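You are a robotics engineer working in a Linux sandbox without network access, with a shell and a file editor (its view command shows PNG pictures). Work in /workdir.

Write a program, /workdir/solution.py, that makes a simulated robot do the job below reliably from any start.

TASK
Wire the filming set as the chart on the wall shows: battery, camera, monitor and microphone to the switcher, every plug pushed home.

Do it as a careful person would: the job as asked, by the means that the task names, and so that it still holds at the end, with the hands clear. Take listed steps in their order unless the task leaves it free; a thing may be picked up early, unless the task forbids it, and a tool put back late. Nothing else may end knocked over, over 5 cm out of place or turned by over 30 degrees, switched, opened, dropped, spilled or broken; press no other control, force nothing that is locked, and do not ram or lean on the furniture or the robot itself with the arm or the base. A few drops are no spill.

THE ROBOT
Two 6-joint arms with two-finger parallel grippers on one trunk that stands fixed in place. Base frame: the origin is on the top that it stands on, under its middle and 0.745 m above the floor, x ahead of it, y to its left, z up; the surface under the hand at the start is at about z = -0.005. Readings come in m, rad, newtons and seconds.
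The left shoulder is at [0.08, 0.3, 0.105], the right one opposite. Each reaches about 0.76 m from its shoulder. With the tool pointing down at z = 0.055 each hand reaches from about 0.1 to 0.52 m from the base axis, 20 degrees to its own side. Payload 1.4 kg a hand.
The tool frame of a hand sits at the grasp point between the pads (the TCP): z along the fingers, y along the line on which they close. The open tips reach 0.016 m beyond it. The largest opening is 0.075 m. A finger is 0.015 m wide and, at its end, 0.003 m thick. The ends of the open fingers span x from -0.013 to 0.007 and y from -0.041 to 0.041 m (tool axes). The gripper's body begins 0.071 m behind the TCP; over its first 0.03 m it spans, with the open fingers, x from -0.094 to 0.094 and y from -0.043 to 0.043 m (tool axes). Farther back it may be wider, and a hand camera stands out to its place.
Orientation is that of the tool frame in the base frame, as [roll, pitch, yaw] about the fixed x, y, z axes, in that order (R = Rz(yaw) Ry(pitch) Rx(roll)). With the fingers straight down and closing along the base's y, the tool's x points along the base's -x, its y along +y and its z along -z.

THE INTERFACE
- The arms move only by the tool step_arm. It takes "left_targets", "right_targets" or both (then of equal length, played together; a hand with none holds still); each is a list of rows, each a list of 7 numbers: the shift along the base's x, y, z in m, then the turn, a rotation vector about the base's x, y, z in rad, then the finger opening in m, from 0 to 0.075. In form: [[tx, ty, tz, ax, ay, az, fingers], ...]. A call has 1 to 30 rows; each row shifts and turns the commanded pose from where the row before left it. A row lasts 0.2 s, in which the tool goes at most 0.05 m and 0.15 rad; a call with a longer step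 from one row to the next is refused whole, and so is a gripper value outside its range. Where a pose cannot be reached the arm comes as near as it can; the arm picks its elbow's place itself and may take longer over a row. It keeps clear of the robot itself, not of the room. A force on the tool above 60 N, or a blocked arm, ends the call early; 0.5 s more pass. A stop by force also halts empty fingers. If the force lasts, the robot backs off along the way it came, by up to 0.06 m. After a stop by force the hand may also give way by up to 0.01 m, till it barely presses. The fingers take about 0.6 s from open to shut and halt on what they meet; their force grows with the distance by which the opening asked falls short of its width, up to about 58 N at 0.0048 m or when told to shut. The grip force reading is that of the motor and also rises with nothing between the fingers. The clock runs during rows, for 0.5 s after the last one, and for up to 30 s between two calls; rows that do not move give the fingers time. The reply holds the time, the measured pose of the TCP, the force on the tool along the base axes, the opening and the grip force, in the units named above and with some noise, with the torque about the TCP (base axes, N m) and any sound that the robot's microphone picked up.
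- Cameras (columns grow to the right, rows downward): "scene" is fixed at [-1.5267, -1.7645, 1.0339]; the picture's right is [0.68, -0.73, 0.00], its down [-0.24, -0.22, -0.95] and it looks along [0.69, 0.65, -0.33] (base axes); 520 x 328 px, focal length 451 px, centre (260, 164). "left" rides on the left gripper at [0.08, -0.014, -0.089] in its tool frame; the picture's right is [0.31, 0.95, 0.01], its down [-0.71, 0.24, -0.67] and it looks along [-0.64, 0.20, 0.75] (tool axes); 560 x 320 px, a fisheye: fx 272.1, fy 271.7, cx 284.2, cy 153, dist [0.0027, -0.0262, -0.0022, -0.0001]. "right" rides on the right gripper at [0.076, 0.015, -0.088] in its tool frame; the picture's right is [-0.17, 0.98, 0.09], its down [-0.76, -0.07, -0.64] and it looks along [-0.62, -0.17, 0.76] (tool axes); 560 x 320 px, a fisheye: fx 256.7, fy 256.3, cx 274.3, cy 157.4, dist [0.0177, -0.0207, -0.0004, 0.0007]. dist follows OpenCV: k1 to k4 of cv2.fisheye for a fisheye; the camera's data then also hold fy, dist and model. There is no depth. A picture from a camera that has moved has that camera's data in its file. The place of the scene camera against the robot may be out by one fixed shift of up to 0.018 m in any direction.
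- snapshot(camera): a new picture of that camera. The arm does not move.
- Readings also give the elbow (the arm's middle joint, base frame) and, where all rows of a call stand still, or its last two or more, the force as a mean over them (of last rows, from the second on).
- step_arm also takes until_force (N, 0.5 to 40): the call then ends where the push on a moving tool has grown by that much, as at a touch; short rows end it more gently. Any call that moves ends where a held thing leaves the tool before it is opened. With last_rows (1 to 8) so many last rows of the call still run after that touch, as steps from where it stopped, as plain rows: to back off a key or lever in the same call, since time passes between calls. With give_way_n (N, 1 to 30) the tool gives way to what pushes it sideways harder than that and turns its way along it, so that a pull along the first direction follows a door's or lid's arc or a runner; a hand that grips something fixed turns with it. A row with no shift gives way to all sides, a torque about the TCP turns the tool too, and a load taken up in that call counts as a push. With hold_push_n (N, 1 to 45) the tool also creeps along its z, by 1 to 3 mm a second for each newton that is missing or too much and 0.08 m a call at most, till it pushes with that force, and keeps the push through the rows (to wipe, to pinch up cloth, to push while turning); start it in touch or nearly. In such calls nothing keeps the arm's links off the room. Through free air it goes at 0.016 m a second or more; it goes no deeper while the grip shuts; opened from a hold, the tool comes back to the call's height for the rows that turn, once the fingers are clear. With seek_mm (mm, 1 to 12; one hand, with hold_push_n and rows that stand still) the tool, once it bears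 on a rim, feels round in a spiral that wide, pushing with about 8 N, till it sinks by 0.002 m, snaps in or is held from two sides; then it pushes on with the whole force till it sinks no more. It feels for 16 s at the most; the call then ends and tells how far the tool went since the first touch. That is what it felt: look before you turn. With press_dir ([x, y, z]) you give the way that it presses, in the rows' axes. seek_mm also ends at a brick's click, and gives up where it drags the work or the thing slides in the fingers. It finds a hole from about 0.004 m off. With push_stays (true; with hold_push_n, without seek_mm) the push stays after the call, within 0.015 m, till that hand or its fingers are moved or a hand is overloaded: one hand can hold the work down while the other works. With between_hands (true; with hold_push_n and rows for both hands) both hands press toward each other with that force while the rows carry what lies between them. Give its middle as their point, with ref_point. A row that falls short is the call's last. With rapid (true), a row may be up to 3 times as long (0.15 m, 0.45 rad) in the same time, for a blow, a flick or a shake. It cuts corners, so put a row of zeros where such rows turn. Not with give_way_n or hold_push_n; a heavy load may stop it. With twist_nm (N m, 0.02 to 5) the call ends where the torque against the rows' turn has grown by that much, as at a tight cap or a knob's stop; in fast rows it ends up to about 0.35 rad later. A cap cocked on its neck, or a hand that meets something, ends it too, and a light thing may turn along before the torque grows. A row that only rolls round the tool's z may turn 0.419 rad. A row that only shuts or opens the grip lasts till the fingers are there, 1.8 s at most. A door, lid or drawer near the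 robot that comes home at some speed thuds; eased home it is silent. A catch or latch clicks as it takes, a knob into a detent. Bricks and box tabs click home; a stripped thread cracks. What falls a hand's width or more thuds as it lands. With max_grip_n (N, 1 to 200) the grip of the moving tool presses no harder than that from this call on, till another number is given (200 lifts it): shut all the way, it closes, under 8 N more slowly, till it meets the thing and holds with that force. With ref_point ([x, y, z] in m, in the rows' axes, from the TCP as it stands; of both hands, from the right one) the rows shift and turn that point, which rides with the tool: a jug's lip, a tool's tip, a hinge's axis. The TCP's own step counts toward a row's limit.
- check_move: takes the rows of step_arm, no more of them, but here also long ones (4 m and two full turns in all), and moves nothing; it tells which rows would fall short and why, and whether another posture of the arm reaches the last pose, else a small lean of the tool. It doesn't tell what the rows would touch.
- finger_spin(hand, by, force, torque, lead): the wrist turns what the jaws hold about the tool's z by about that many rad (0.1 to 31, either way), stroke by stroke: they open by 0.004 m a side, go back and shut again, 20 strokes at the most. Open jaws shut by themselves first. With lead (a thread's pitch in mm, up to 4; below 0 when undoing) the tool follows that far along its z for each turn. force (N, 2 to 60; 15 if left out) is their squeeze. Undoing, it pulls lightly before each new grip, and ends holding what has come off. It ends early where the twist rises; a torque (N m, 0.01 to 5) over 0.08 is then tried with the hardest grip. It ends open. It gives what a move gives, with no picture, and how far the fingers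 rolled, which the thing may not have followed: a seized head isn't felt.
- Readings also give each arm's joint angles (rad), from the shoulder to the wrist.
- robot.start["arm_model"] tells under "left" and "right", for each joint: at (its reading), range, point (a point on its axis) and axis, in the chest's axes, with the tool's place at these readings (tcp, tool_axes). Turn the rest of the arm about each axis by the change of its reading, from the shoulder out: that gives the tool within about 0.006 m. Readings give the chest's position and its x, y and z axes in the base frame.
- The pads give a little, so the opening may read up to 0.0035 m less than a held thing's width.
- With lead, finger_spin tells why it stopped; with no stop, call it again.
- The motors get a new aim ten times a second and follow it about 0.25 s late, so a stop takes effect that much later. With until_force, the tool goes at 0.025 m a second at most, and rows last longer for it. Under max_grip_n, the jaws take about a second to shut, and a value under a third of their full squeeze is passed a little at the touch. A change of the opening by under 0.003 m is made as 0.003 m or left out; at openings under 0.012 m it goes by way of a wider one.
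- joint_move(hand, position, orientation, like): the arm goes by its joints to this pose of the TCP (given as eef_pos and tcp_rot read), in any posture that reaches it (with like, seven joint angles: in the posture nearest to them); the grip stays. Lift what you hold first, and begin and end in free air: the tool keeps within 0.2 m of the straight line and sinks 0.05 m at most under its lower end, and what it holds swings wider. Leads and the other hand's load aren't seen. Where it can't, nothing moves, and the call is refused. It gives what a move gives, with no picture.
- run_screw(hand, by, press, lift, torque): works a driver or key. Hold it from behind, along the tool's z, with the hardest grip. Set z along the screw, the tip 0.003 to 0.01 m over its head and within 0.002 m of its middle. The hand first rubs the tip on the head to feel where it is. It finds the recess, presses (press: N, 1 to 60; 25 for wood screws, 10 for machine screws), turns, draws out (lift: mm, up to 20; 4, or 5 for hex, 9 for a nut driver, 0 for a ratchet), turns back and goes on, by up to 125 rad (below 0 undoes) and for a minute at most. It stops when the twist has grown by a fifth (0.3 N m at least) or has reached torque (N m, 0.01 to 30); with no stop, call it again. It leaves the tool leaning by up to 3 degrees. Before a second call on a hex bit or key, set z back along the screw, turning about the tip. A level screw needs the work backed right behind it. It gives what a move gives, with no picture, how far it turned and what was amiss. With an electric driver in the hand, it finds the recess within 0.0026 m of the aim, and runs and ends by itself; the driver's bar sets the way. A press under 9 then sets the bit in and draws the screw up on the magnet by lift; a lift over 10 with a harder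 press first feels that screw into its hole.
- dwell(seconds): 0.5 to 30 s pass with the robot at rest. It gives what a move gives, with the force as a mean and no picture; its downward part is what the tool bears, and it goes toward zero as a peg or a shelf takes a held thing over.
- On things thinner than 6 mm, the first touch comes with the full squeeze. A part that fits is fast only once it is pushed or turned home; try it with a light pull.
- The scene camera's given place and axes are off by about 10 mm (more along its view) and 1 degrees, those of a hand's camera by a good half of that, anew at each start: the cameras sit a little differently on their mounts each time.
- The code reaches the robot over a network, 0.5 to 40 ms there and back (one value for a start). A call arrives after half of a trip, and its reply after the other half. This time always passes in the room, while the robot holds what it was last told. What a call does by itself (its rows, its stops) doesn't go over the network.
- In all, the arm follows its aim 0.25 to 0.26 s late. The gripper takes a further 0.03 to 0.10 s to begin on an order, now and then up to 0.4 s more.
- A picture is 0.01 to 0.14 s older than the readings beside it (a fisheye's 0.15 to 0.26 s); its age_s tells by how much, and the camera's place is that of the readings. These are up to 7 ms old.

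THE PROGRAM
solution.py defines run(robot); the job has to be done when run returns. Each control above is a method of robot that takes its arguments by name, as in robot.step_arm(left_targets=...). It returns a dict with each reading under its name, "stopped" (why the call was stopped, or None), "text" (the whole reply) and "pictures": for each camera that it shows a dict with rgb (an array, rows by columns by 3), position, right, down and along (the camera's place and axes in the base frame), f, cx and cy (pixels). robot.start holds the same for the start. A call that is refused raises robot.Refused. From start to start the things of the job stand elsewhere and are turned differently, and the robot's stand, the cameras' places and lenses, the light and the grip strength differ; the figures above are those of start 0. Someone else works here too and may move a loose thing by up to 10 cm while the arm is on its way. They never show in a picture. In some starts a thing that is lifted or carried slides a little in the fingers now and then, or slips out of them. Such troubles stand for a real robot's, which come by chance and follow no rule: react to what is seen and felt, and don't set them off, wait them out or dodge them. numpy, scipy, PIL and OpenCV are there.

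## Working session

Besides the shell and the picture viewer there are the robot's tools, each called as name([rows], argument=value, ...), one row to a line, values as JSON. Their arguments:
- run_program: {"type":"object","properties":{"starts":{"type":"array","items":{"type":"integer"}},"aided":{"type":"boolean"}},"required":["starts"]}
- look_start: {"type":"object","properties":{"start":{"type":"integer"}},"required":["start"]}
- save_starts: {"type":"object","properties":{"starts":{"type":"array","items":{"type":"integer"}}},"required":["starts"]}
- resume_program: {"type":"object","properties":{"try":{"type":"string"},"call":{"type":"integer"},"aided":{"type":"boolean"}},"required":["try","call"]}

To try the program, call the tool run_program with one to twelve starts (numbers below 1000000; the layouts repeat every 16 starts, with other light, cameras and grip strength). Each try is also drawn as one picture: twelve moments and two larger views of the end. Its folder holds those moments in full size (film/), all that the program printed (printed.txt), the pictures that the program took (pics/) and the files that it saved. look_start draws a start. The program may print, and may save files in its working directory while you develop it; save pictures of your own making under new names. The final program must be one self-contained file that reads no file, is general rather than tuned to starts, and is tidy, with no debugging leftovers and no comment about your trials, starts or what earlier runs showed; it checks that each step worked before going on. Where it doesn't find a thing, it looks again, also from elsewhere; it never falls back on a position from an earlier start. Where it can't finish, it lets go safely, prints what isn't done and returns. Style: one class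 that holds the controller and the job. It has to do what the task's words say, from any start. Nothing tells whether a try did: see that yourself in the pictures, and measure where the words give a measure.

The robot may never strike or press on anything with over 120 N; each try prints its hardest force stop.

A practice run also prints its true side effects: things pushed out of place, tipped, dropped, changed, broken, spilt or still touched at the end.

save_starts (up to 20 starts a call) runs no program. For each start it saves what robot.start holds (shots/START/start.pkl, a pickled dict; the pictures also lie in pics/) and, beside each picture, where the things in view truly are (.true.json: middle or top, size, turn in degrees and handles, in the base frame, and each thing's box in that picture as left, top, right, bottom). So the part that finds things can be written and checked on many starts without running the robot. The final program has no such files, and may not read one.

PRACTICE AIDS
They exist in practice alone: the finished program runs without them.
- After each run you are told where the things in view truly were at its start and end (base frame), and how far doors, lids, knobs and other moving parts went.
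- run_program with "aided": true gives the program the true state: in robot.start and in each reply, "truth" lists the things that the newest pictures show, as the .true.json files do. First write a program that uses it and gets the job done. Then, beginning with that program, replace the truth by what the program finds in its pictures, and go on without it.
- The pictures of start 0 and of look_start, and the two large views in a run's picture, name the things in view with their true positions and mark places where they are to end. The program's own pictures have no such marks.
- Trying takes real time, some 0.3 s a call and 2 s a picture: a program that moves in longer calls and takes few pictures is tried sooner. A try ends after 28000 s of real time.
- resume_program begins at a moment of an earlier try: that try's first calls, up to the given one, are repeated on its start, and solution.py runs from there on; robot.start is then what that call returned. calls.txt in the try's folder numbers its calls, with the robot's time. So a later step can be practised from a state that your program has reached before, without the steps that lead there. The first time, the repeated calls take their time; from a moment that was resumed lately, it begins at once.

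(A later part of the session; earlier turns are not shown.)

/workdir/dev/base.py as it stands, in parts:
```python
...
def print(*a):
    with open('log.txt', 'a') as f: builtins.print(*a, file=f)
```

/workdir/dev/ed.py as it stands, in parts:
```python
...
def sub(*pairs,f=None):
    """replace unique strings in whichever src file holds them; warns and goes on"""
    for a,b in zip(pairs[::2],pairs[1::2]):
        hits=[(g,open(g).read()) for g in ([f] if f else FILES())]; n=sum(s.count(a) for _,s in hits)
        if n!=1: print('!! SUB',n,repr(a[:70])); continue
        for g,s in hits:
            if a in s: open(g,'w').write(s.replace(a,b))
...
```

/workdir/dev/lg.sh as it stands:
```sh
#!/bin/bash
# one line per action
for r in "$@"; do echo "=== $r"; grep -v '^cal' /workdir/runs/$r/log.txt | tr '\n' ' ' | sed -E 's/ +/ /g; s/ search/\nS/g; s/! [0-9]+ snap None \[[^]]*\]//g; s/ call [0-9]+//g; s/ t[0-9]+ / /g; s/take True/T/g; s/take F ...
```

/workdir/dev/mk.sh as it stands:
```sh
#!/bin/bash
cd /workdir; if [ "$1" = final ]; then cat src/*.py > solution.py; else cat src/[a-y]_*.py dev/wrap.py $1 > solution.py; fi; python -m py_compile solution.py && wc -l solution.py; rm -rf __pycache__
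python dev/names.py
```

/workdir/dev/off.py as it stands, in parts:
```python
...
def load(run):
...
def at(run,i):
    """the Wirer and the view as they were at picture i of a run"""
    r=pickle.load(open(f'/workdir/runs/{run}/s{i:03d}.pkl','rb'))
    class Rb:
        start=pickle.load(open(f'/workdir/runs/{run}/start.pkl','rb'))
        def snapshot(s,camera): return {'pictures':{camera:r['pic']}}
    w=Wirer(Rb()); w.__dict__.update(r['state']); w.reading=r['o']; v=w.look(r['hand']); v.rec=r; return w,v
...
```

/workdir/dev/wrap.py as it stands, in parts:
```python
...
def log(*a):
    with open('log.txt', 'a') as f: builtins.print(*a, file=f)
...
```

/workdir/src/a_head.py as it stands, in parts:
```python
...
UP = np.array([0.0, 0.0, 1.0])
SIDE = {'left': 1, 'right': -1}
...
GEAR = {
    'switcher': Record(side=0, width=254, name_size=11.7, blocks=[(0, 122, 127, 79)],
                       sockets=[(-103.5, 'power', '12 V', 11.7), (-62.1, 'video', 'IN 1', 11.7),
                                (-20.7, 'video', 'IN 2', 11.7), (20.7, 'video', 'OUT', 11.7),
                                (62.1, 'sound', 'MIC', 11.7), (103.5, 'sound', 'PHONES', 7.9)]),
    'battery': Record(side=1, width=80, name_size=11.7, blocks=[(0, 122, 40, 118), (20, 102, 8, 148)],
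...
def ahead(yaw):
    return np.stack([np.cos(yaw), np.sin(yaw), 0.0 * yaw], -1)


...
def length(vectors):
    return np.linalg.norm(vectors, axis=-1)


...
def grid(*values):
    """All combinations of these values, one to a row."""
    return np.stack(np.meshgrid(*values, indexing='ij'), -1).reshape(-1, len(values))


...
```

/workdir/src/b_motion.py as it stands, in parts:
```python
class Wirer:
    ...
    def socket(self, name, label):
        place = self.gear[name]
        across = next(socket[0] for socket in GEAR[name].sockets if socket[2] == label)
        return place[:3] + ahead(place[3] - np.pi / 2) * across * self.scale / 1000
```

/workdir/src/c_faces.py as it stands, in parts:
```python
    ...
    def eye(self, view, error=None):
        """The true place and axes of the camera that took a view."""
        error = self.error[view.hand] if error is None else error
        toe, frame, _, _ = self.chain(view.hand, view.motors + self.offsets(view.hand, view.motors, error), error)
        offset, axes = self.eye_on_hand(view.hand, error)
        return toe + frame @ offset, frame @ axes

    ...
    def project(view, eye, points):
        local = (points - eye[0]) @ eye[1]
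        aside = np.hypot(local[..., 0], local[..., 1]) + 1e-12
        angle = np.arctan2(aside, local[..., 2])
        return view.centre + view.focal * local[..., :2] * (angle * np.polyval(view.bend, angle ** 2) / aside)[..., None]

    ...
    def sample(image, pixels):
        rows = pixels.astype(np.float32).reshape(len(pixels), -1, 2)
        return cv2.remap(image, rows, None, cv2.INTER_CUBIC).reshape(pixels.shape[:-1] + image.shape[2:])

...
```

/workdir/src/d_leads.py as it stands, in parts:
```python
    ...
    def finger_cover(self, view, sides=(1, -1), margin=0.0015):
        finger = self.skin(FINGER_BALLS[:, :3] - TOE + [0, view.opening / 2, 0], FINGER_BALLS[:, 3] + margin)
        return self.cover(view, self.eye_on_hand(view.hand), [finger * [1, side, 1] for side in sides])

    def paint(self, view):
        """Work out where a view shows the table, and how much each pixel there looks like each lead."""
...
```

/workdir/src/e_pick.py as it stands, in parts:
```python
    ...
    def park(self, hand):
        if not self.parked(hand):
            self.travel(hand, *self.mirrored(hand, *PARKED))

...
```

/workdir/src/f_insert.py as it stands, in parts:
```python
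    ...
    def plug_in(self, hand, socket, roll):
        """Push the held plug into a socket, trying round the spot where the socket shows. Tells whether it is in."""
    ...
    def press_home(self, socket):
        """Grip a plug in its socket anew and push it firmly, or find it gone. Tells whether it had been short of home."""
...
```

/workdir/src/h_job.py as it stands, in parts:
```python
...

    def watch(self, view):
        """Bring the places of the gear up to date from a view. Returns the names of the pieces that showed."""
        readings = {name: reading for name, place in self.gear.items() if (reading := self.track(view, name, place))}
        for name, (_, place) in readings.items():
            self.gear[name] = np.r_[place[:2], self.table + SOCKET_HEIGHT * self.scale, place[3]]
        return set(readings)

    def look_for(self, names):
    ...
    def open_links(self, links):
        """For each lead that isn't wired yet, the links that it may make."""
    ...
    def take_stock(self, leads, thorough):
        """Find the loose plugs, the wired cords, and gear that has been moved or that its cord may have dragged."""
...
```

```bash
cd /workdir; cat src/f_insert.py src/g_gear.py; cat dev/wrap.py | head -5; wc -l dev/wrap.py
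```

```text
    # ---------------------------------------------------------------- plugging in

    def in_hand(self, seat):
        """The middle and the axes, in the tool frame, of a held plug that sits so far off its usual seat."""
        level = attitude(0.0, self.held.tilt).T
        return (seat[..., :3] - GRIP_POINT) @ level.T, level @ heading(seat[..., 3], seat[..., 4], seat[..., 5])

    def gauge(self, views):
        """Fit the held plug's seat in the fingers to its outline and the rim of its rear end."""
        colour, eye = self.held.colour, self.eye_on_hand(views[0].hand)
        shape, clear = self.plug_shape(colour), 1 - np.float32(self.finger_cover(views[0], [np.sign(eye[0][1])], -0.0003))
        tones = np.dstack([view.grey if colour == 'white' else view.rgb @ np.float32(LEADS[colour].tint) for view in views])
        lights = np.dstack([view.rgb.max(2) for view in views])

        def score(seats):
            middles, axes = self.in_hand(seats)
            total = -0.004 * np.minimum(length(seats / SEAT_SPREAD) ** 2, 8 + length(seats / SLIP_SPREAD) ** 2)
            for points, image, weight in ((shape, tones, 0.75), (shape[shape[:, 0] < 0], lights, 0.25)):
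                pixels, normals, spans = self.outline(views[0], eye, middles[:, None] + points @ np.swapaxes(axes, 1, 2), 5)
                step = self.sample(image, pixels - normals) - self.sample(image, pixels + normals)
                edge = np.mean(step / np.hypot(step, 50) if image is tones else np.abs(step) / np.hypot(step, 8), -1)
                seen = self.sample(clear, pixels - 1.5 * normals)
                total += weight * np.average(np.mean(edge * seen + 0.6 * (1 - seen), 2), 1, spans[..., 0])
            return total

        searches = (self.held.seat, 2 * SEAT_SPREAD), (self.held.seat, 2 * SLIP_SPREAD), (DEEP_SEAT, SLIP_SPREAD)
        quality, self.held.seat = max((climb(score, *search, rounds=16) for search in searches), key=lambda found: found[0])
        return quality

    def pin(self):
        """The length of the held plug's metal tip."""
        return LEADS[self.held.colour].tip * self.scale / 1000

    def way_in(self, socket):
        """The axes that the held plug is to have in a socket."""
        return heading(self.gear[socket[0]][3], roll=self.held.roll)

    def plug_pose(self, socket, offset):
        """The hand's pose that lines the held plug up with a socket, its tip so far in, to the left and up."""
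        (middle, axes), way = self.in_hand(self.held.seat), self.way_in(socket)
        nose = LEADS[self.held.colour].half[0] * self.scale / 1000 + self.pin()
        return self.socket(*socket) + way @ (np.subtract(offset, [nose, 0, 0]) - middle @ axes), way @ axes.T

    def leans(self, hand, socket, colour, rolls, tilts):
        """Those of these rolls and tilts at which a hand can push a plug home in this socket, the best first."""
        place, leans = self.gear[socket[0]], grid(rolls, tilts)
        ways, frames = heading(place[3], roll=leans[:, 0]), attitude(place[3], leans[:, 1], leans[:, 0])
        home, opening = self.socket(*socket) + ways @ (GRIP_POINT - [0.0135, 0, 0]), self.width(colour) + 0.01
        before, backed = (home + ways @ [way, 0, 0] for way in (-0.01 - LEADS[colour].tip / 1000, min(0.055, self.run_out(place))))
        room = np.min([self.room(hand, home, frames, opening),
                       self.room(hand, home + ways @ [-STANDOFF, 0, 0.04], frames, opening) + 0.002,
                       self.room(hand, backed, frames, opening, but=socket[0]) + 0.004,
                       self.own_gap(hand, np.nan_to_num(self.posture(hand, before, frames))) - 0.004], 0)
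        good = (room > 0.002) & (self.leeway(hand, self.posture(hand, backed + 0.025 * ways[..., 0], frames)) > 0.05)
        good &= (leans[:, 0] == 0) | (LEADS[colour].kind != 'video')
        return [(hand, *leans[i]) for i in np.argsort(-np.minimum(room, 0.007), kind='stable') if good[i]]

    def hands_for(self, socket, colour):
        """The hands that can serve a socket, each with its best roll and tilt. They are rolled only if none can do without."""
        level, rolled = ([lean for hand in SIDE for lean in self.leans(hand, socket, colour, rolls, TILTS)[:1]]
                         for rolls in ([0], ROLLS))
        return level or rolled

    def give(self, hand, joints, forces):
        """By how much the soft joints give way when the fingers push with these forces."""
        toes, frames, points, axes = self.chain(hand, joints)
        levers = (toes + frames @ [-0.007, 0, -0.003])[..., None, :] - points
        return np.sum(np.cross(levers, forces[..., None, :]) * axes, -1) / STIFFNESS

    def strength(self, hand, toe, frame, yaw):
        """The hardest push along yaw that the arm bears in a pose."""
        give = self.give(hand, np.nan_to_num(self.posture(hand, toe, frame)), ahead(yaw) - 0.12 * UP)
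        return min(HARDEST_PUSH, MOST_GIVE / np.abs(give).max())

    def press(self, hand, toes, frames, forces):
        """Go through one pose or several while pushing with these forces, by aiming the soft joints beyond them."""
        toes, forces, _ = np.broadcast_arrays(np.atleast_2d(toes), forces, frames[..., 0])
        joints = self.posture(hand, toes, frames)
        if self.leeway(hand, joints).min() < -0.02:
            return False
        goals = joints - self.offsets(hand, joints - self.error[hand][:6]) + self.give(hand, joints, forces)
        return self.drive(hand, np.vstack([np.linspace(a, b, 3 + int(np.abs(b - a).max() / 0.06))[1:]
                                           for a, b in zip([self.aim[hand], *goals], goals)]), still=2)

    def push(self, hand, socket, toe, frame, inside):
        """Push the held plug in, harder while nothing yields, and for longer if it is inside. Tells whether it snapped home."""
        place, snaps, force, patience = self.gear[socket[0]], self.snaps, 2, 2 + 2 * inside
        yaw, left = place[3], min(0.1, self.run_out(place)) + self.pin() + 0.03
        self.aim[hand], most = self.motors(hand), self.strength(hand, toe, frame, yaw)
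        while patience and left > 0 and self.holds_square(hand, 0.004) and self.snaps == snaps:
            frames, forces = frame, [force]
            if force > STEADY_PUSH:
                frames, forces = turn(WIGGLE @ heading(-yaw)) @ frame, [force] * (len(WIGGLE) - 1) + [STEADY_PUSH]
            if not self.press(hand, toe + 0.0005 * ahead(yaw), frames, np.outer(forces, ahead(yaw) - 0.12 * UP)):
                force = most = force - 2
                patience -= 1
                continue
            gone, aside, _ = (self.pose(hand)[0] - toe) @ heading(yaw)
            aside -= np.clip(aside, -0.003, 0.003)
            swivel = -aside / (DEPTH + 0.02)  # gear that squares itself on the batten turns about its rear
            toe, frame, yaw = toe + heading(yaw) @ [gone, aside, 0], turn(swivel * UP) @ frame, yaw + swivel
            patience -= int(force == most and gone < 0.001)
            force = min(most, force + (gone < 0.002) * (2 if force < STEADY_PUSH else 4))
            left -= max(gone, 0)
        self.press(hand, *self.pose(hand), 0 * UP)
        depth = self.pin() if self.snaps > snaps else inside * 0.8 * self.pin()
        self.gear[socket[0]] = np.r_[place[:3], yaw]
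        self.gear[socket[0]][:2] += (self.tip(hand) - depth * ahead(yaw) - self.socket(*socket))[:2]
        return self.snaps > snaps

    def sight(self, view, socket, depth, swivel=0.001):
        """Correct a face's place, by up to depth along its way, by the print that the fingers leave free, if it shows."""
        name, eye = socket[0], self.eye(view)
        place, drawing, half = self.gear[name], self.drawings[name], GEAR[name].width / 2 - 3
        middle, axes = self.in_hand(self.held.seat)
        plug = middle + (self.plug_shape(self.held.colour) * [2, 1.3, 1.4] - [0.01, 0, 0]) @ axes.T
        free = np.float32(~self.finger_cover(view) & ~self.cover(view, self.eye_on_hand(view.hand), [plug]))
        image = view.grey - cv2.GaussianBlur(view.grey * free, (0, 0), 8) / (cv2.GaussianBlur(free, (0, 0), 8) + 1e-6)
        image *= free / np.sqrt(cv2.GaussianBlur(free * image ** 2, (0, 0), 12) + 25)
        spots = grid(np.arange(-half, half, 1.2), np.arange(-24, 32, 1.2))
        spots = spots[length(self.on_face(place, *spots.T) - self.socket(*socket)) < 0.1]
        sheet = cv2.GaussianBlur(drawing.sheet, (0, 0), 1.3) - cv2.GaussianBlur(drawing.sheet, (0, 0), 8)
        points, ink = self.on_face(place, *spots.T), self.sample(sheet, 2 * (spots + [drawing.middle, 50]) - 0.5)
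        pixels, ways = self.project(view, eye, points), heading(place[3]).T
        motions = np.array([*(ways[:, None] + 0 * points), np.cross(UP, points - self.socket(*socket))])
        slopes = np.float32(self.project(view, eye, points + 0.001 * motions) - pixels) / 0.001

        def score(shifts):
            seen = self.sample(image, np.float32(pixels) + np.tensordot(np.float32(shifts), slopes, 1))
            return seen @ ink / (length(seen) * length(ink) + 1e-9) - 0.02 * np.sum((shifts / spread) ** 2, 1)

        spread = np.array([depth, 0.003 + depth / 2, 0.003, swivel])
        quality, shift = climb(score, np.zeros(4), spread, rounds=9, count=300 + int(4000 * swivel))
        if quality > 0.2:
            self.gear[name] = place + np.r_[shift[:3] @ ways, 0]
        return quality > 0.2

    def locate(self, view, socket):
        """Correct a socket's place by a close view. Tells whether it showed; if not, its gear has to be looked for."""
        name = socket[0]
        if reading := self.track(view, name, self.gear[name]):
            self.gear[name] = reading[1]
        elif not self.sight(view, socket, 0.006):
            self.astray.add(name)
            return False
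        return True

    def tip(self, hand):
        """Where the held plug's tip is."""
        (toe, frame), (middle, axes) = self.pose(hand), self.in_hand(self.held.seat)
        return toe + frame @ (middle + axes[:, 0] * (LEADS[self.held.colour].half[0] * self.scale / 1000 + self.pin()))

    def line_up(self, hand, socket, offset):
        """Bring the held plug's tip before a socket, this far off its middle. Tells whether both could be seen."""
        over = self.plug_pose(socket, [self.pin() - STANDOFF, 0, 0.04])
        if not (self.holds_square(hand) and self.travel(hand, *over, 0.03, self.held.tether, still=2) and self.holds_square(hand)):
            return False
        above = self.look(hand)
        if (self.gauge([above]) < 0.33 or not self.locate(above, socket)
                or self.room(hand, *self.plug_pose(socket, [self.pin(), 0, 0]), self.held.width) < -0.003):
            return False
        self.settle(hand, *self.plug_pose(socket, offset + [-0.01, 0, 0.003]), 0.001, 2)
        before = self.look(hand)
        self.sight(before, socket, 0.002)
        self.gauge([above, before])
        return (self.settle(hand, *self.plug_pose(socket, offset + [-0.007, 0, 0]), 0.0004, 2)
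                and self.settle(hand, *self.plug_pose(socket, offset + [-0.004, 0, 0]), 0.0004, 5))

    def draw_back(self, hand, socket):
        """Draw the held plug back from a socket. Tells whether it came free, leaving the gear behind."""
        (toe, frame), way, back, gaps = self.pose(hand), ahead(self.gear[socket[0]][3]), self.pin() + 0.014, []
        for stroke in (0, back):
            self.shift(hand, toe - stroke * way, frame, 0.008, still=2)
            self.gear[socket[0]][:2] += (self.tip(hand) + (sum(gaps) + stroke / 2) * way - self.socket(*socket))[:2]
            view = self.look(hand)
            for depth in (back - 0.004, 0.008):
                self.sight(view, socket, depth, swivel=0.15)
            gaps.append((self.socket(*socket) - self.tip(hand)) @ way)
        return gaps[1] > gaps[0] + np.clip(0.004 - gaps[0], 0.3 * back, 0.7 * back) or not self.holds_square(hand, 0.004)

    def plug_in(self, hand, socket, roll):
        """Push the held plug into a socket, trying round the spot where the socket shows. Tells whether it is in."""
        self.held.roll = roll
        for aside, up in PROBES:
            offset = np.array([0, aside, up]) / 1000
            if not self.line_up(hand, socket, offset):
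                break
            if not self.push(hand, socket, *self.plug_pose(socket, offset), inside=False):
                if self.draw_back(hand, socket):
                    continue
                if not self.push(hand, socket, *self.pose(hand), inside=True):
                    self.stuck.add(socket)
            self.seated[socket] = self.held.colour
            self.let_go(hand, self.way_in(socket)[:, 2])
            return True
        return False

    def press_home(self, socket):
        """Grip a plug in its socket anew and push it firmly, or find it gone. Tells whether it had been short of home."""
        self.look_for(self.astray)
        colour, yaw = self.seated.pop(socket), self.gear[socket[0]][3]
        leans = [lean for hand in SIDE for roll in (0, *ROLLS) for lean in self.leans(hand, socket, colour, [roll], FIRM_TILTS)[:1]]
        leans.sort(key=lambda lean: 5 * abs(lean[1]) - self.strength(lean[0], self.socket(*socket), attitude(yaw, lean[2], lean[1]), yaw))
        for hand, roll, tilt in 2 * leans[:2]:
            self.look_for(self.astray)
            self.park(OTHER[hand])
            self.held = Record(colour=colour, width=self.width(colour), tilt=tilt, roll=roll, seat=np.zeros(6))
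            self.grip[hand] = self.held.width + 0.014
            if (self.travel(hand, *self.plug_pose(socket, [self.pin() - STANDOFF, 0, 0.04]), still=2)
                    and self.locate(self.look(hand), socket)):
                for above in (0.018, 0):
                    self.settle(hand, *self.plug_pose(socket, [0.8 * self.pin() - 0.002, 0, above]), 0.001, 3)
                self.fingers(hand, 0)
                gone = not self.holds_square(hand, 0.004)
                amiss = gone or self.push(hand, socket, *self.pose(hand), inside=socket in self.stuck)
                self.let_go(hand, self.way_in(socket)[:, 2])
                self.watch(self.look(hand))
                self.seated |= {} if gone else {socket: colour}
                self.stuck -= {socket} if amiss else set()
                return amiss
        self.seated[socket] = colour
        return False

    # ---------------------------------------------------------------- setting the gear straight

    def run_out(self, place):
        """How far a piece of gear at this place can slide back before it meets the batten."""
        rear = place[:3] + DEPTH * self.scale * ahead(place[3])
        return max(0, (self.batten[:3] - rear) @ ahead(self.batten[3])) / max(0.1, np.cos(place[3] - self.batten[3]))

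    def backed(self, name):
        """Whether the batten would take a push on the face of this piece of gear squarely."""
        place = self.gear[name]
        rear = place[:3] + (DEPTH * self.scale + self.run_out(place)) * ahead(place[3])
        aside = (rear - self.batten[:3]) @ ahead(self.batten[3] + np.pi / 2)
        return abs(aside) < BATTEN_HALF - 0.02 and abs(place[3] - self.batten[3]) < 0.16 and self.run_out(place) < 0.055

    def passages(self, name):
        """Clear ways, as rows of places, that take a piece of gear to a square stand at the batten; the best first."""
        place, row, half = self.gear[name], heading(self.batten[3]), DEPTH * self.scale / 2
        body = (np.vstack([self.lattice(np.array(box), 5) for box in self.blocks([name])]) - place[:3]) @ heading(place[3])
        batten = [*(self.batten[:3] + 0.03 * row[:, 0])[:2], self.table, 0.02, BATTEN_HALF, 0.03, self.batten[3]]
        boxes, found = np.vstack([self.obstacles(but=name), batten]), []
        middle = place[:3] + half * ahead(place[3])
        back, aside, _ = (middle - self.batten[:3]) @ row
        share = np.linspace(0, 1, 15)[:, None]
        yaws = place[3] + (self.batten[3] - place[3]) * (1 - np.cos(np.pi * share[:, 0])) / 2
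        for goal, *detour in grid(aside + np.arange(-0.15, 0.151, 0.01), [0, -0.025, -0.05, -0.08], [0, -0.03, 0.03], [0]):
            if abs(goal) < BATTEN_HALF - 0.035:
                way = share * [-half - 0.012 - back, goal - aside, 0] + np.sin(np.pi * share) * detour
                places = np.c_[middle + way @ row.T - half * ahead(yaws), yaws]
                gaps = self.distances(places[:, None, :3] + body @ heading(-yaws), boxes).min((1, 2))
                if gaps.min() > min(0.008, gaps[0] - 0.003) and gaps[-1] > 0.01:
                    found.append((abs(goal) + 0.5 * length(detour) - 3 * np.minimum(gaps, 0.02)[[-1, 4, 7, 10]].sum(), places))
        return [places for _, places in sorted(found, key=lambda passage: passage[0])]

    def holds_on(self, name, places):
        """The best hold on a piece of gear for a passage: its cost, the hand, and the hand's poses."""
        behind, height, _, twists = HANDLES[name]
        points = places[:, :3] + self.scale * (behind * ahead(places[:, 3]) + (height - SOCKET_HEIGHT) * UP)
        twist, tilt = np.radians(grid(twists, [0, 15, 30, 45, 60])).T
        frames = attitude(places[:, 3] + twist[:, None], tilt[:, None])
        toes, holds = points - frames @ PAD, []
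        for hand in SIDE:
            room = np.minimum(self.room(hand, toes, frames, WIDE, but=name).min(1),
                              self.room(hand, (toes - 0.06 * frames[..., 2] + 0.02 * UP)[:, [0, -1]], frames[:, [0, -1]], WIDE).min(1))
            costs = np.where(room > 0.004, 0.01 / room.clip(0.004, 0.02) + 0.5 * tilt + np.abs(np.sin(twist)), np.inf)
            best = np.argmin(costs)
            holds.append((costs[best], hand, toes[best], frames[best]))
        return min(holds, key=lambda hold: hold[0])

    def litter(self, views, place):
        """How much of the leads lies where a piece of gear would stand, from 0 to 1."""
        floor = grid(np.arange(-0.002, 0.06, 0.004), np.arange(-0.044, 0.045, 0.004), [0.005 - SOCKET_HEIGHT])
        points, seen, covered = place[:3] + self.scale * floor @ heading(-place[3]), 0.5, 0
        for view in views:
            pixels = self.project(view, self.eye(view), points)
            covered, seen = covered + self.sample(sum(self.paint(view).values()), pixels), seen + self.sample(view.bare, pixels)
        return np.sort(covered / seen)[-6:].mean()

    def stands(self, name, views):
        """The best way to stand a piece of gear square before the batten, as a list of one or none."""
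        found = []
        for rank, places in enumerate(self.passages(name)[:40]):
            cost, hand, toes, frames = self.holds_on(name, places)
            if np.isfinite(cost) and self.litter(views, places[-1]) < 0.4:
                found.append(Record(name=name, hand=hand, toes=toes, frames=frames, cost=cost + 0.01 * rank))
        return sorted(found, key=lambda stand: stand.cost)[:1]

    def straighten(self, stand):
        """Lift a piece of gear by its top and set it down at its new stand."""
        hand, toes, frames = stand.hand, stand.toes, stand.frames
        self.park(OTHER[hand])
        self.grip[hand] = WIDE
        if not self.travel(hand, toes[0] - 0.06 * frames[0, :, 2] + 0.02 * UP, frames[0]):
            return
        if self.settle(hand, toes[0], frames[0], 0.002, 3) and abs(self.fingers(hand, 0) - HANDLES[stand.name][2]) < 0.008:
            for weight in range(4, 19, 2):
                if not self.press(hand, toes[0] + 0.006 * UP, frames[0], weight * UP) or self.pose(hand)[0][2] > toes[0, 2] + 0.005:
                    break
            if self.press(hand, toes + 0.016 * UP, frames, weight * UP):
                self.press(hand, toes[-1] + np.outer([0.008, 0.002, 0, 0], UP), frames[-1], np.outer([1, 1, 0.5, 0], weight * UP))
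            (toe, frame), place = self.pose(hand), self.gear[stand.name]
            spin = turn_between(frames[0], frame)[2]
            self.gear[stand.name] = np.r_[(toe + turn(spin * UP) @ (place[:3] - toes[0]))[:2], place[2], place[3] + spin]
        self.press(hand, *self.pose(hand), 0 * UP)
        self.fingers(hand, WIDE)
        toe, frame = self.pose(hand)
        self.shift(hand, toe - 0.06 * frame[:, 2] + 0.02 * UP, frame, step=0.012, still=2)

    def shove(self, name):
        """Push a piece of gear back to the batten with shut fingers, away from the leads and off any that it stands on."""
        place, way, frame = self.gear[name], ahead(self.batten[3]), attitude(self.batten[3], 0.9)
        toes = place[:3] - 0.016 * UP + np.outer(np.arange(-0.025, self.run_out(place) - 0.008, 0.006), way)
        hand = max(SIDE, key=lambda hand: self.room(hand, toes, frame, 0, but=name).min())
        toes = toes[np.minimum.accumulate(self.room(hand, toes, frame, 0, but=name)) > 0.005]
        self.park(OTHER[hand])
        self.grip[hand] = 0
        if len(toes) and self.travel(hand, toes[0], frame):
            self.press(hand, toes, frame, np.outer(2 * np.arange(len(toes)).clip(0, 5), way))
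            self.press(hand, *self.pose(hand), 0 * UP)
            toe = self.pose(hand)[0]
            self.gear[name] = place + np.r_[max(0, (toe - place[:3]) @ way + 0.008) * way, 0]
            self.shift(hand, toe - 0.03 * way + 0.02 * UP, frame)


import pickle, builtins, time, traceback, copy
np.set_printoptions(precision=1, suppress=True, linewidth=220)
def log(*a):
102 dev/wrap.py
```

```bash
cd /workdir; cat dev/off.py; cat dev/wrap.py; cat dev/ed.py; cat dev/lg2.sh
```

```text
import sys,glob,pickle,time
exec(''.join(open(f).read() for f in sorted(glob.glob('/workdir/src/[a-y]_*.py'))))
np.set_printoptions(precision=2,suppress=True,linewidth=200); d=np.radians
def load(run):
    L=[pickle.load(open(f,'rb')) for f in sorted(glob.glob(f'/workdir/runs/{run}/s[0-9]*.pkl'))]; n=int(run.split('start')[1])
    import os
    class Rb:
        start=pickle.load(open(f'/workdir/runs/{run}/start.pkl' if os.path.exists(f'/workdir/runs/{run}/start.pkl') else f'/workdir/shots/{n}/start.pkl','rb'))
        def snapshot(s,camera): return {'pictures':{camera:s.pic}}
    w=Wirer(Rb()); V=[]; w.true={}
    for r in L:
        w.robot.pic=r['pic']; w.reading=r['o']; v=w.look(r['hand']); v.rec=r; v.tag=r['tag']; V.append(v)
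        for t in r['truth'] or []:
            if t['name'] in GEAR and t['name'] not in w.true:
                a=d(t['yaw']+90); k=max(t['size'])/{'switcher':.254,'battery':.148,'camera':.146,'monitor':.194,'microphone':.21}[t['name']]; w.tk=k if t['name']=='switcher' else getattr(w,'tk',k); w.tz=t['foot_top_z'][0]
                c=np.array(t['centre'])-ahead(a)*t['size'][1]/2; w.true[t['name']]=np.r_[c[:2],w.tz+.041*k,a]
    return w,V

def at(run,i):
    """the Wirer and the view as they were at picture i of a run"""
    r=pickle.load(open(f'/workdir/runs/{run}/s{i:03d}.pkl','rb'))
    class Rb:
        start=pickle.load(open(f'/workdir/runs/{run}/start.pkl','rb'))
        def snapshot(s,camera): return {'pictures':{camera:r['pic']}}
    w=Wirer(Rb()); w.__dict__.update(r['state']); w.reading=r['o']; v=w.look(r['hand']); v.rec=r; return w,v
def moves(run,a,b):
    w,_=at(run,len(glob.glob(f'/workdir/runs/{run}/s[0-9]*.pkl'))-1); M=pickle.load(open(f'/workdir/runs/{run}/moves.pkl','rb'))
    for k,o in M:
        if a<=o['t']<=b:
            h='left' if 'left_targets' in k else 'right'; w.reading=o; p,R=w.pose(h); q=w.joints(h)
            print('%.0f'%o['t'],h[0],len(k[h+'_targets']),np.round(p*1e3,1),np.round(np.degrees(q)),'cl %.0f'%(1e3*w.clearance(h,q,o[h+'_opening'])),np.round(o[h+'_wrist_force']),'op %.1f'%(o[h+'_opening']*1e3),str(o['stopped'] or '')[:60])
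def survey_views(run,n=24,last=24):
    w,_=at(run,last); V=[at(run,i)[1] for i in range(n)]; return w,V


import pickle, builtins, time, traceback, copy
np.set_printoptions(precision=1, suppress=True, linewidth=220)
def log(*a):
    with open('log.txt', 'a') as f: builtins.print(*a, file=f)
d = np.radians
def mm(v): return '[' + ' '.join('%.1f' % (x * 1e3) for x in np.ravel(v)) + ']'
def cm(v): return '[' + ' '.join('%.0f' % (x * 1e3) for x in np.ravel(v)) + ']'
def dg(v): return '<' + ' '.join('%.0f' % ((np.degrees(x) + 180) % 360 - 180) for x in np.ravel(v)) + '>'
class Proxy:
    def __init__(s, r):
        s.r = r; s.start = {k: v for k, v in r.start.items() if k != 'truth'}; s.Refused = r.Refused; s.truth = []; s.calls = 0; s.moves = []; s.last = {}
        st = dict(s.start); st['pictures'] = {h: {k: v for k, v in p.items() if k != 'rgb'} for h, p in st['pictures'].items()}; pickle.dump(st, open('start.pkl', 'wb'))
    def snapshot(s, **k):
        o = s.r.snapshot(**k); s.calls += 1; s.truth = o.get('truth') or []; s.pic = dict(o['pictures'][k['camera']]); s.pic['rgb'] = np.array(s.pic['rgb'])
        for t in s.truth:
            if t['name'] in GEAR:
                p = np.r_[np.array(t['centre'])[:2] * 1e3, (t['yaw'] + 270) % 360 - 180]; q = s.last.setdefault(t['name'], p)
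                if np.abs(p - q).max() > 8: log('      ~', t['name'], cm(q / 1e3), cm(p / 1e3)); s.last[t['name']] = p
        return o
    def step_arm(s, **k):
        o = s.r.step_arm(**k); s.calls += 1; s.truth = o.get('truth') or s.truth
        s.moves.append((k, {a: v for a, v in o.items() if a not in ('pictures', 'truth', 'text')}))
        if o.get('heard') or (o['stopped'] and 'until_force' not in k): log('    !', s.calls, o.get('heard'), str(o['stopped'])[:90], [f.name for f in traceback.extract_stack() if f.name not in ('drive', 'follow', 'step_arm')][-4:])
        return o
class Dev(Wirer):
    n = 0; target = None
    def look(self, h):
        v = super().look(h); v.n = self.n; tag = traceback.extract_stack()[-2].name
        pickle.dump(dict(tag=tag, hand=h, pic=self.robot.pic, truth=self.robot.truth, call=self.robot.calls, o={k: x for k, x in self.reading.items() if k not in ('pictures', 'truth')},
                         state={k: getattr(self, k) for k in ('error', 'gear', 'table', 'scale', 'seated', 'held', 'grip', 'target', 'batten', 'stuck')}), open(f's{self.n:03d}.pkl', 'wb')); self.n += 1
        return v
    def tgear(self, name):
        for t in self.robot.truth:
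            if t['name'] == name:
                a = d(t['yaw'] + 90); k = max(t['size']) / {'switcher': .254, 'battery': .148, 'camera': .146, 'monitor': .194, 'microphone': .21}[name]
                return np.r_[(np.array(t['centre']) - ahead(a) * t['size'][1] / 2)[:2], t['foot_top_z'][0] + 0.0407 * k, a], k
    def tplug(self, col, near):
        T = [t for t in self.robot.truth if t['name'] == col + ' plug']
        if T:
            t = min(T, key=lambda t: length(np.array(t['centre'])[:2] - near[:2])); return np.array(t['centre']), d(t['yaw'] + 90), d(t['tilt'] - 90), t['size'][2]
    def rel(self, h):
        g, p = self.tgear(self.target[0]), self.tplug(self.held.colour, self.pose(h)[0])
        if not (g and p): return ''
        u = next(s[0] for s in GEAR[self.target[0]].sockets if s[2] == self.target[1]); S = g[0][:3] + ahead(g[0][3] - np.pi / 2) * u * g[1] / 1e3
        return mm((p[0] + heading(p[1], p[2])[:, 0] * p[3] / 2 - S) @ heading(g[0][3])) + dg([p[1] - g[0][3], p[2]])
    def travel(self, h, toe, frame, *a, **k):
        p = self.pose(h)[0]; r = super().travel(h, toe, frame, *a, **k)
        if not r: log('    NO TRAVEL #%d' % self.n, h, cm(p), cm(toe), dg(self.posture(h, np.asarray(toe, float), frame)), 'at', cm(self.pose(h)[0]), traceback.extract_stack()[-2].name)
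        return r
    def settle(self, h, toe, frame, *a):
        r = super().settle(h, toe, frame, *a)
        if not r: log('    NO SETTLE #%d' % self.n, h, cm(toe), cm(self.pose(h)[0] - toe), traceback.extract_stack()[-2].name)
        return r
    def calibrate(self, V):
        r = super().calibrate(V); log('cal k %.3f table %.1f' % (self.scale, self.table * 1e3), ' '.join(n[:3] + cm(g[:2]) + dg(g[3]) for n, g in self.gear.items()))
    def search(self, *a, **k):
        P = super().search(*a, **k); log(' search #%d' % self.n, ' '.join('%s%s%s%.2f' % (p.colour[0], cm(p.place[:2]), dg(p.place[2]) + 'R' * int(p.rolled), p.score) for p in sum(P[0].values(), []))); return P
    def straighten(self, s):
        b = self.batten; self.td = ''; self.tr = []; self.p0 = np.zeros(3), np.eye(3); g = self.gear[s.name]; super().straighten(s); log('DO STAND', s.name, *[cm(((p - b)[:3] @ heading(b[3]))[:2]) + dg(p[3] - b[3]) for p in (g, self.gear[s.name])], self.td)
    def look_for(self, names):
        V = super().look_for(names)
        if V: log('   LF', ''.join(n[:3] for n in sorted(names)) + str(len(V)))
        return V
    def shove(self, n):
        self.tr = []; self.p0 = np.zeros(3), np.eye(3); a = self.run_out(self.gear[n]); super().shove(n); log('DO SHOVE', n, cm([a, self.run_out(self.gear[n])]))
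    def press_home(self, s):
        self.target = s; self.td = self.gs = ''; r = super().press_home(s); self.target = None; log('  PRESS_HOME #%d' % self.n, s, r, self.td); return r
    def carry_out(self, c, V):
        log('DO call %d #%d t%.0f' % (self.robot.calls, self.n, self.reading['t']), c.hand, c.plug.colour, cm(c.spot[:2]), dg(c.spot[2]), 'way', dg(c.way), 'cord%.0f' % (c.spot[3] * 100) * c.on_cord + '?' * (not c.plug.seen), c.socket if not c.goals else c.kind + ' ' + cm(c.goals[0][0][:2]) + dg(np.arctan2(*c.goals[0][2][1::-1])), 'cost %.1f' % c.cost)
        super().carry_out(c, V); log('  ==> STUCK' if c.socket in self.stuck else '  ==> SEATED' if c.socket in self.seated else '  ==> -')
    def touch_down(self, h, toe, frame):
        r = super().touch_down(h, toe, frame); self.td = mm(self.pose(h)[0] - toe); return r
    def fingers(self, h, o):
        r = super().fingers(h, o)
        if o == 0: self.td += ' shut' + mm(r)
        return r
    def take(self, g, V):
        self.td = ''; r = super().take(g, V); wo = r and self.ways_out(r); log('  take', bool(r), self.td, r and dg(r.way) + cm(r.opening) + ' CL%.2f' % r.clutter * int(r.clutter > .25) + (' BACK%.0f' % (length(wo[0]) * 1e3) * bool(wo[0].any()) if len(wo) else ' NOWAYOUT')); return r
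    def gauge(self, V):
        q = super().gauge(V); self.gs += ' #%d q%.2f' % (V[-1].n, q) + (mm(self.held.seat[:3]) + dg(self.held.seat[3:5])) * (len(V) > 1); return q
    def sight(self, v, s, depth, **k):
        g = self.gear[s[0]].copy(); r = super().sight(v, s, depth, **k); self.gs += ' sight%d' % r + mm((self.gear[s[0]] - g)[:3] @ heading(g[3]))
        if depth == .008: log('    after', self.gs, mm((self.tip(v.hand) - self.socket(*s)) @ heading(g[3])), 'true', self.rel(v.hand)); self.gs = ''
        return r
    def plug_in(self, h, s, roll):
        self.target = s; self.gs = ' ROLL' * bool(roll); r = super().plug_in(h, s, roll); self.target = None
        if self.gs: log('  ', self.gs)
        return r
    def push(self, h, so, toe, frame, **a):
        way = ahead(self.gear[so[0]][3]); self.tr = []; self.p0 = toe, np.array([way, np.cross(UP, way), UP]); s = mm(self.p0[1] @ (self.pose(h)[0] - toe)) + ' true' + (self.rel(h) if self.target else '')
        r = super().push(h, so, toe, frame, **a); log('  ', self.gs, 'push', s.split('true')[1], 'SNAP' * r, self.tr[-2] if len(self.tr) > 1 else ''); self.gs = ''
        with open('push.txt', 'a') as f: builtins.print(self.target, self.robot.calls, s, *self.tr, sep='\n  ', file=f)
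        return r
    def press(self, h, toe, frame, F):
        r = super().press(h, toe, frame, F); self.tr.append('%.0f' % length(np.atleast_2d(F)[0, :2]) + mm(self.p0[1] @ (self.pose(h)[0] - self.p0[0])) + (self.rel(h) if self.target else '') + 'F' + cm(self.p0[1] @ self.reading[h + '_wrist_force'] / 1e3)); return r
def run(robot):
    w = Dev(Proxy(robot)); t = time.time()
    try: w.run()
    except Exception: log(traceback.format_exc()); print('EXCEPTION')
    pickle.dump(w.robot.moves, open('moves.pkl', 'wb')); log('END seated', len(w.seated), 'calls', w.robot.calls, 'pics', w.n, 't %.0f real %.0f' % (w.reading['t'], time.time() - t))
import glob,re
FILES=lambda: sorted(glob.glob('/workdir/src/*.py'))
def sub(*pairs,f=None):
    """replace unique strings in whichever src file holds them; warns and goes on"""
    for a,b in zip(pairs[::2],pairs[1::2]):
        hits=[(g,open(g).read()) for g in ([f] if f else FILES())]; n=sum(s.count(a) for _,s in hits)
        if n!=1: print('!! SUB',n,repr(a[:70])); continue
        for g,s in hits:
            if a in s: open(g,'w').write(s.replace(a,b))
def wrap(*pairs): sub(*pairs,f='/workdir/dev/wrap.py')
def method(name,text):
    """replace a whole method (with its decorator) in whichever src file holds it"""
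    for f in FILES():
        s=open(f).read(); m=re.search(r'(    @\w+\n)?    def '+name+r'\(.*?(?=\n    (def |@|# ---)|\Z)',s,re.S)
        if m:
            open(f,'w').write(s[:m.start()]+text.strip('\n')+'\n'*bool(text)+s[m.end()+(not text):]); return
    print('!! METHOD',name)
#!/bin/bash
# shorter still
/workdir/dev/lg.sh "$@" | sed -E 's/ sight1\[[^]]*\]//g; s/ #[0-9]+ q0\.[5-9][0-9](\[[^]]*\]<[^>]*>)?//g; s/T \[[^]]*\] shut(\[[^]]*\]) <[^>]*>\[[0-9]+\]/T\1/; s/push [^ ]+ [^ ]+ [^ ]+ [^ ]+ SNAP ([0-9]+)\[[^F]*F\[[^]]*\]/SNAP\1/; s/\.\. //; s/ +/ /g; s/; the commanded pose is now the( measured)?//g'
```

```bash
cd /workdir; cat dev/srch.py; cat dev/res.py; cat dev/body_stuck.py; df -h /workdir | tail -1; du -sh runs
```

```text
from off import *
import re,os
links=[((n,GEAR[n].sockets[0][2]),('switcher',l)) for n,l in dict(battery='12 V',camera='IN 2',monitor='OUT',microphone='MIC').items()]
def actions(run): return [int(x) for x in re.findall(r'DO call \d+ #(\d+)',open(f'/workdir/runs/{run}/log.txt').read())]
def redo(run,n,everything=False):
    """the search that ended just before picture n"""
    w,_=at(run,n-1); V=[]; seen=set()
    for i in range(n-1,n-11,-1):
        u,v=at(run,i); k=[j for j,p in enumerate(LOOKOUTS) if length(u.pose(v.hand)[0]-u.mirrored(v.hand,*p)[0])<0.02]
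        if v.rec['tag']!='look_at' or not k or (v.hand,k[0]) in seen: break
        seen.add((v.hand,k[0])); V.insert(0,v)
    it=iter(V); leads=w.open_links(links); leads={c:leads[c] for c in leads if w.anchor(c) and not everything} or leads
    blank=at(run,n-1)[1]; blank.rgb=blank.rgb*0
    w.look_from=lambda h,p: next(it,blank); P,U=w.search(leads,False); return w,P,V,leads
"""res.py RUN PIC BODYFILE: a dev solution that starts with the state saved at picture PIC"""
import sys,pickle,base64,glob,subprocess
run,i,body=sys.argv[1],int(sys.argv[2]),open(sys.argv[3]).read()
r=pickle.load(open(f'/workdir/runs/{run}/s{i:03d}.pkl','rb')); st=pickle.load(open(f'/workdir/runs/{run}/start.pkl','rb'))
blob=base64.b64encode(pickle.dumps((st,r['state']))).decode()
open('/tmp/res_tail.py','w').write(f'''
def run(robot):
    import base64
    st, state = pickle.loads(base64.b64decode("{blob}")); p = Proxy.__new__(Proxy); p.__dict__.update(r=robot, start=st, Refused=robot.Refused, truth=robot.start.get('truth') or [], calls=0, moves=[], last={{}})
    pickle.dump(st, open('start.pkl', 'wb')); w = Dev(p); w.__dict__.update(state); w.reading = robot.start; w.aim = {{h: w.motors(h) for h in SIDE}}; w.gs = w.td = ''
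    try: body(w, p)
    except Exception: log(traceback.format_exc()); print('EXCEPTION')
    pickle.dump(w.robot.moves, open('moves.pkl', 'wb')); log('END seated', len(w.seated), 'calls', p.calls)
{body}''')
subprocess.run(['/workdir/dev/mk.sh','/tmp/res_tail.py']); print('picture at call',r['call'])
def body(w, p):
    so = ('switcher', '12 V')
    log('plug_in', w.plug_in('left', so, 0.0), w.stuck)
    if so in w.stuck: w.press_home(so)
    log(w.stuck)
    w.wire([((n,GEAR[n].sockets[0][2]),('switcher',l)) for n,l in dict(battery='12 V',camera='IN 2',monitor='OUT',microphone='MIC').items()])
/dev/vda        252G  8.4G   73G  11% /
6.9G	runs
```

```bash
cd /workdir/dev; cat > t48.py <<'E'
from off import *
import os
def shows(w,v,socket,shift=0*UP):
    colour=w.seated[socket]; eye=w.eye(v); way=ahead(w.gear[socket[0]][3]); w.paint(v)
    pts=w.socket(*socket)+shift-np.outer(np.linspace(0.006,0.024,4),way)+grid([-.003,0,.003],[-.003,0,.003],[0])[:,None]
    px=w.project(v,eye,pts)
    inview=np.all((px>0)&(px<[559,319])) and (pts[4,0]-eye[0])@way>0
    return inview, w.sample(v.tones[colour],px).min(1).max(), length(pts[4,0]-eye[0])
R={}
for run in sys.argv[1:]:
    n=len(glob.glob(f'/workdir/runs/{run}/s[0-9]*.pkl'))
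    for i in range(30,n):
        r=pickle.load(open(f'/workdir/runs/{run}/s{i:03d}.pkl','rb'))
        if r['tag']!='look_at' or not r['state']['seated']: continue
        w,v=at(run,i)
        for s,c in w.seated.items():
            ok,t,dist=shows(w,v,s)
            if ok:
                R.setdefault(c,[]).append((t,dist,*[shows(w,v,s,np.array(q))[1] for q in ([0,.03,0],[0,-.03,0],[.03,0,0],[.05,.03,0])],i))
for c,x in R.items():
    x=np.array(x); print(c,len(x),'true',np.percentile(x[:,0],[1,5,10,25,50,90]),'near',np.percentile(x[x[:,1]<.45,0],[1,5,10,25]),'shifted',np.percentile(x[:,2:6],[50,75,90,95,99]))
E
OMP_NUM_THREADS=1 timeout 500 python t48.py 033_start30 033_start34 033_start43 033_start46 032_start17 032_start20
```

```text
blue 284 true [-0.06 -0.04 -0.03  0.89  1.14  1.37] near [-0.06 -0.04 -0.03  0.89] shifted [0.   0.04 0.21 0.25 0.43]
red 173 true [0.01 0.02 0.03 0.07 1.19 1.52] near [0.01 0.02 0.03 0.49] shifted [0.03 0.06 0.22 0.27 0.35]
white 98 true [0.46 0.48 0.5  1.16 1.75 2.3 ] near [0.46 0.48 0.49 0.61] shifted [0.39 0.51 0.72 0.91 0.99]
yellow 20 true [-0.   -0.   -0.    0.62  1.03  1.39] near [-0.   -0.   -0.    0.01] shifted [-0.    0.02  0.22  0.24  0.26]
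```

```bash
cd /workdir/dev; cat > e22.py <<'E'
from ed import *
sub('''    def watch(self, view):
''','''    def plug_shows(self, view, socket):
        """Whether a view shows the seated plug where its socket is thought to be."""
        self.paint(view)
        eye, way = self.eye(view), ahead(self.gear[socket[0]][3])
        line = self.socket(*socket) - np.outer([0.006, 0.012, 0.018, 0.024], way)
        flank = np.cross(line[0] - eye[0], way)
        lines = line + np.outer([-0.017, 0.017, -0.003, 0, 0.003], flank / length(flank))[:, None]
        tones = self.sample(view.tones[self.seated[socket]], self.project(view, eye, lines)).min(1)
        return tones[2:].max() > tones[:2].max() + 0.4

    def watch(self, view):
''','''        return set(readings)
''','''        return set(readings) | {socket[0] for socket in self.seated if self.plug_shows(view, socket)}
''')
E
python e22.py; cat > t48.py <<'E'
from off import *
R={}
for run in sys.argv[1:]:
    n=len(glob.glob(f'/workdir/runs/{run}/s[0-9]*.pkl'))
    for i in range(30,n):
        r=pickle.load(open(f'/workdir/runs/{run}/s{i:03d}.pkl','rb'))
        if r['tag']!='look_at' or not r['state']['seated']: continue
        w,v=at(run,i); fc=w.finger_cover(v)
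        for s,c in w.seated.items():
            px=w.project(v,w.eye(v),w.socket(*s)-0.015*ahead(w.gear[s[0]][3]))
            vis=np.all((px>10)&(px<[549,309])) and not fc[int(px[1]),int(px[0])] and length(w.socket(*s)-w.eye(v)[0])<.5
            g=w.gear[s[0]].copy(); o=[]
            for q in ([0,0,0,0],[0,.03,0,0],[0,-.03,0,0],[.04,0,0,0],[.05,.05,0,0],[-.1,.1,0,0]):
                w.gear[s[0]]=g+q; o.append(w.plug_shows(v,s))
            w.gear[s[0]]=g
            R.setdefault((c,s[0]=='switcher',bool(vis)),[]).append(o)
for c,x in sorted(R.items()): print(c,len(x),np.mean(x,0))
E
OMP_NUM_THREADS=1 timeout 550 python t48.py 033_start30 033_start34 033_start43 033_start46 032_start17 032_start20 034_start37
```

```text
('blue', False, False) 68 [0.38 0.03 0.03 0.   0.   0.  ]
('blue', False, True) 120 [0.97 0.   0.   0.   0.   0.  ]
('blue', True, False) 66 [0.2  0.03 0.03 0.   0.   0.  ]
('blue', True, True) 97 [1. 0. 0. 0. 0. 0.]
('red', False, False) 70 [0.2  0.   0.01 0.   0.   0.  ]
('red', False, True) 42 [1. 0. 0. 0. 0. 0.]
('red', True, False) 32 [0.31 0.06 0.   0.   0.   0.  ]
('red', True, True) 77 [1.   0.   0.   0.01 0.   0.  ]
('white', False, False) 35 [0.57 0.06 0.06 0.   0.   0.03]
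('white', False, True) 41 [1.   0.   0.   0.05 0.   0.15]
('white', True, False) 29 [0.14 0.07 0.   0.   0.   0.  ]
('white', True, True) 33 [1. 0. 0. 0. 0. 0.]
('yellow', False, False) 10 [0.6 0.  0.2 0.  0.  0. ]
('yellow', False, True) 16 [0.88 0.   0.   0.   0.   0.  ]
('yellow', True, False) 4 [0. 0. 0. 0. 0. 0.]
('yellow', True, True) 5 [1. 0. 0. 0. 0. 0.]
```

```bash
cd /workdir; cat > dev/body_stuck.py <<'E'
def body(w, p):
    so = ('switcher', '12 V')
    w.strength = lambda *a: 14
    log('plug_in', w.plug_in('left', so, 0.0), w.stuck)
    del w.strength
    if so in w.stuck: w.press_home(so)
    log(w.stuck)
    links = [((n,GEAR[n].sockets[0][2]),('switcher',l)) for n,l in dict(battery='12 V',camera='IN 2',monitor='OUT',microphone='MIC').items()]
    w.take_stock(w.open_links(links), False)
    for h in SIDE: w.park(h)
E
python dev/res.py 033_start37 63 dev/body_stuck.py
```

```text
1935 solution.py
picture at call 336
```

resume_program(try="033_start37", call=336, aided=true)

```text
start 37: the program ran to its end; ended at 662 s after 48 calls; force stops 0; side effects: none; picture: runs/035_start37/film.png
truly, at the start (base frame, m): yellow lead middle [0.214, 0.097, -0.007]; yellow plug middle [0.2, 0.325, -0.003], turned -3.0 degrees; yellow plug middle [0.268, -0.128, -0.003], turned -164.0 degrees; red lead middle [0.266, 0.202, -0.007]; red plug middle [0.249, 0.414, -0.004], turned -35.0 degrees; red plug middle [0.279, -0.018, -0.004], turned -177.0 degrees; white lead middle [0.322, 0.049, -0.007]; white plug middle [0.308, 0.269, -0.003], turned 5.0 degrees; white plug middle [0.341, -0.171, -0.003], turned -173.0 degrees; blue lead middle [0.343, 0.132, -0.006]; blue plug middle [0.305, 0.345, -0.004], turned -10.0 degrees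; blue plug middle [0.404, -0.08, -0.004], turned -172.0 degrees; microphone middle [0.513, -0.226, 0.096], turned -111.0 degrees; switcher middle [0.497, 0.153, 0.03], turned -83.0 degrees; camera middle [0.449, 0.358, 0.064], turned -90.0 degrees; monitor middle [0.523, -0.07, 0.088], turned -83.0 degrees
truly, at the end (base frame, m): yellow lead middle [0.214, 0.097, -0.007]; yellow plug middle [0.2, 0.325, -0.003], turned -3.0 degrees; yellow plug middle [0.268, -0.128, -0.003], turned -164.0 degrees; red lead middle [0.333, -0.001, 0.01]; red plug middle [0.424, 0.129, 0.031], turned -86.0 degrees; red plug middle [0.449, -0.079, 0.031], turned -81.0 degrees; white lead middle [0.297, 0.363, 0.017]; white plug middle [0.384, 0.487, 0.031], turned -83.0 degrees; white plug middle [0.407, 0.253, 0.036], turned -87.0 degrees; blue lead middle [0.316, 0.258, 0.017]; blue plug middle [0.4, 0.348, 0.031], turned -87.0 degrees; blue plug middle [0.42, 0.169, 0.032], turned -81.0 degrees; small fountain tier middle [0.272, 0.585, 0.005], turned -128.0 degrees; camera middle [0.478, 0.356, 0.064], turned -83.0 degrees; battery middle [0.462, 0.496, 0.065], turned -83.0 degrees; large fountain tier middle [0.188, 0.736, 0.009], turned -81.0 degrees
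```

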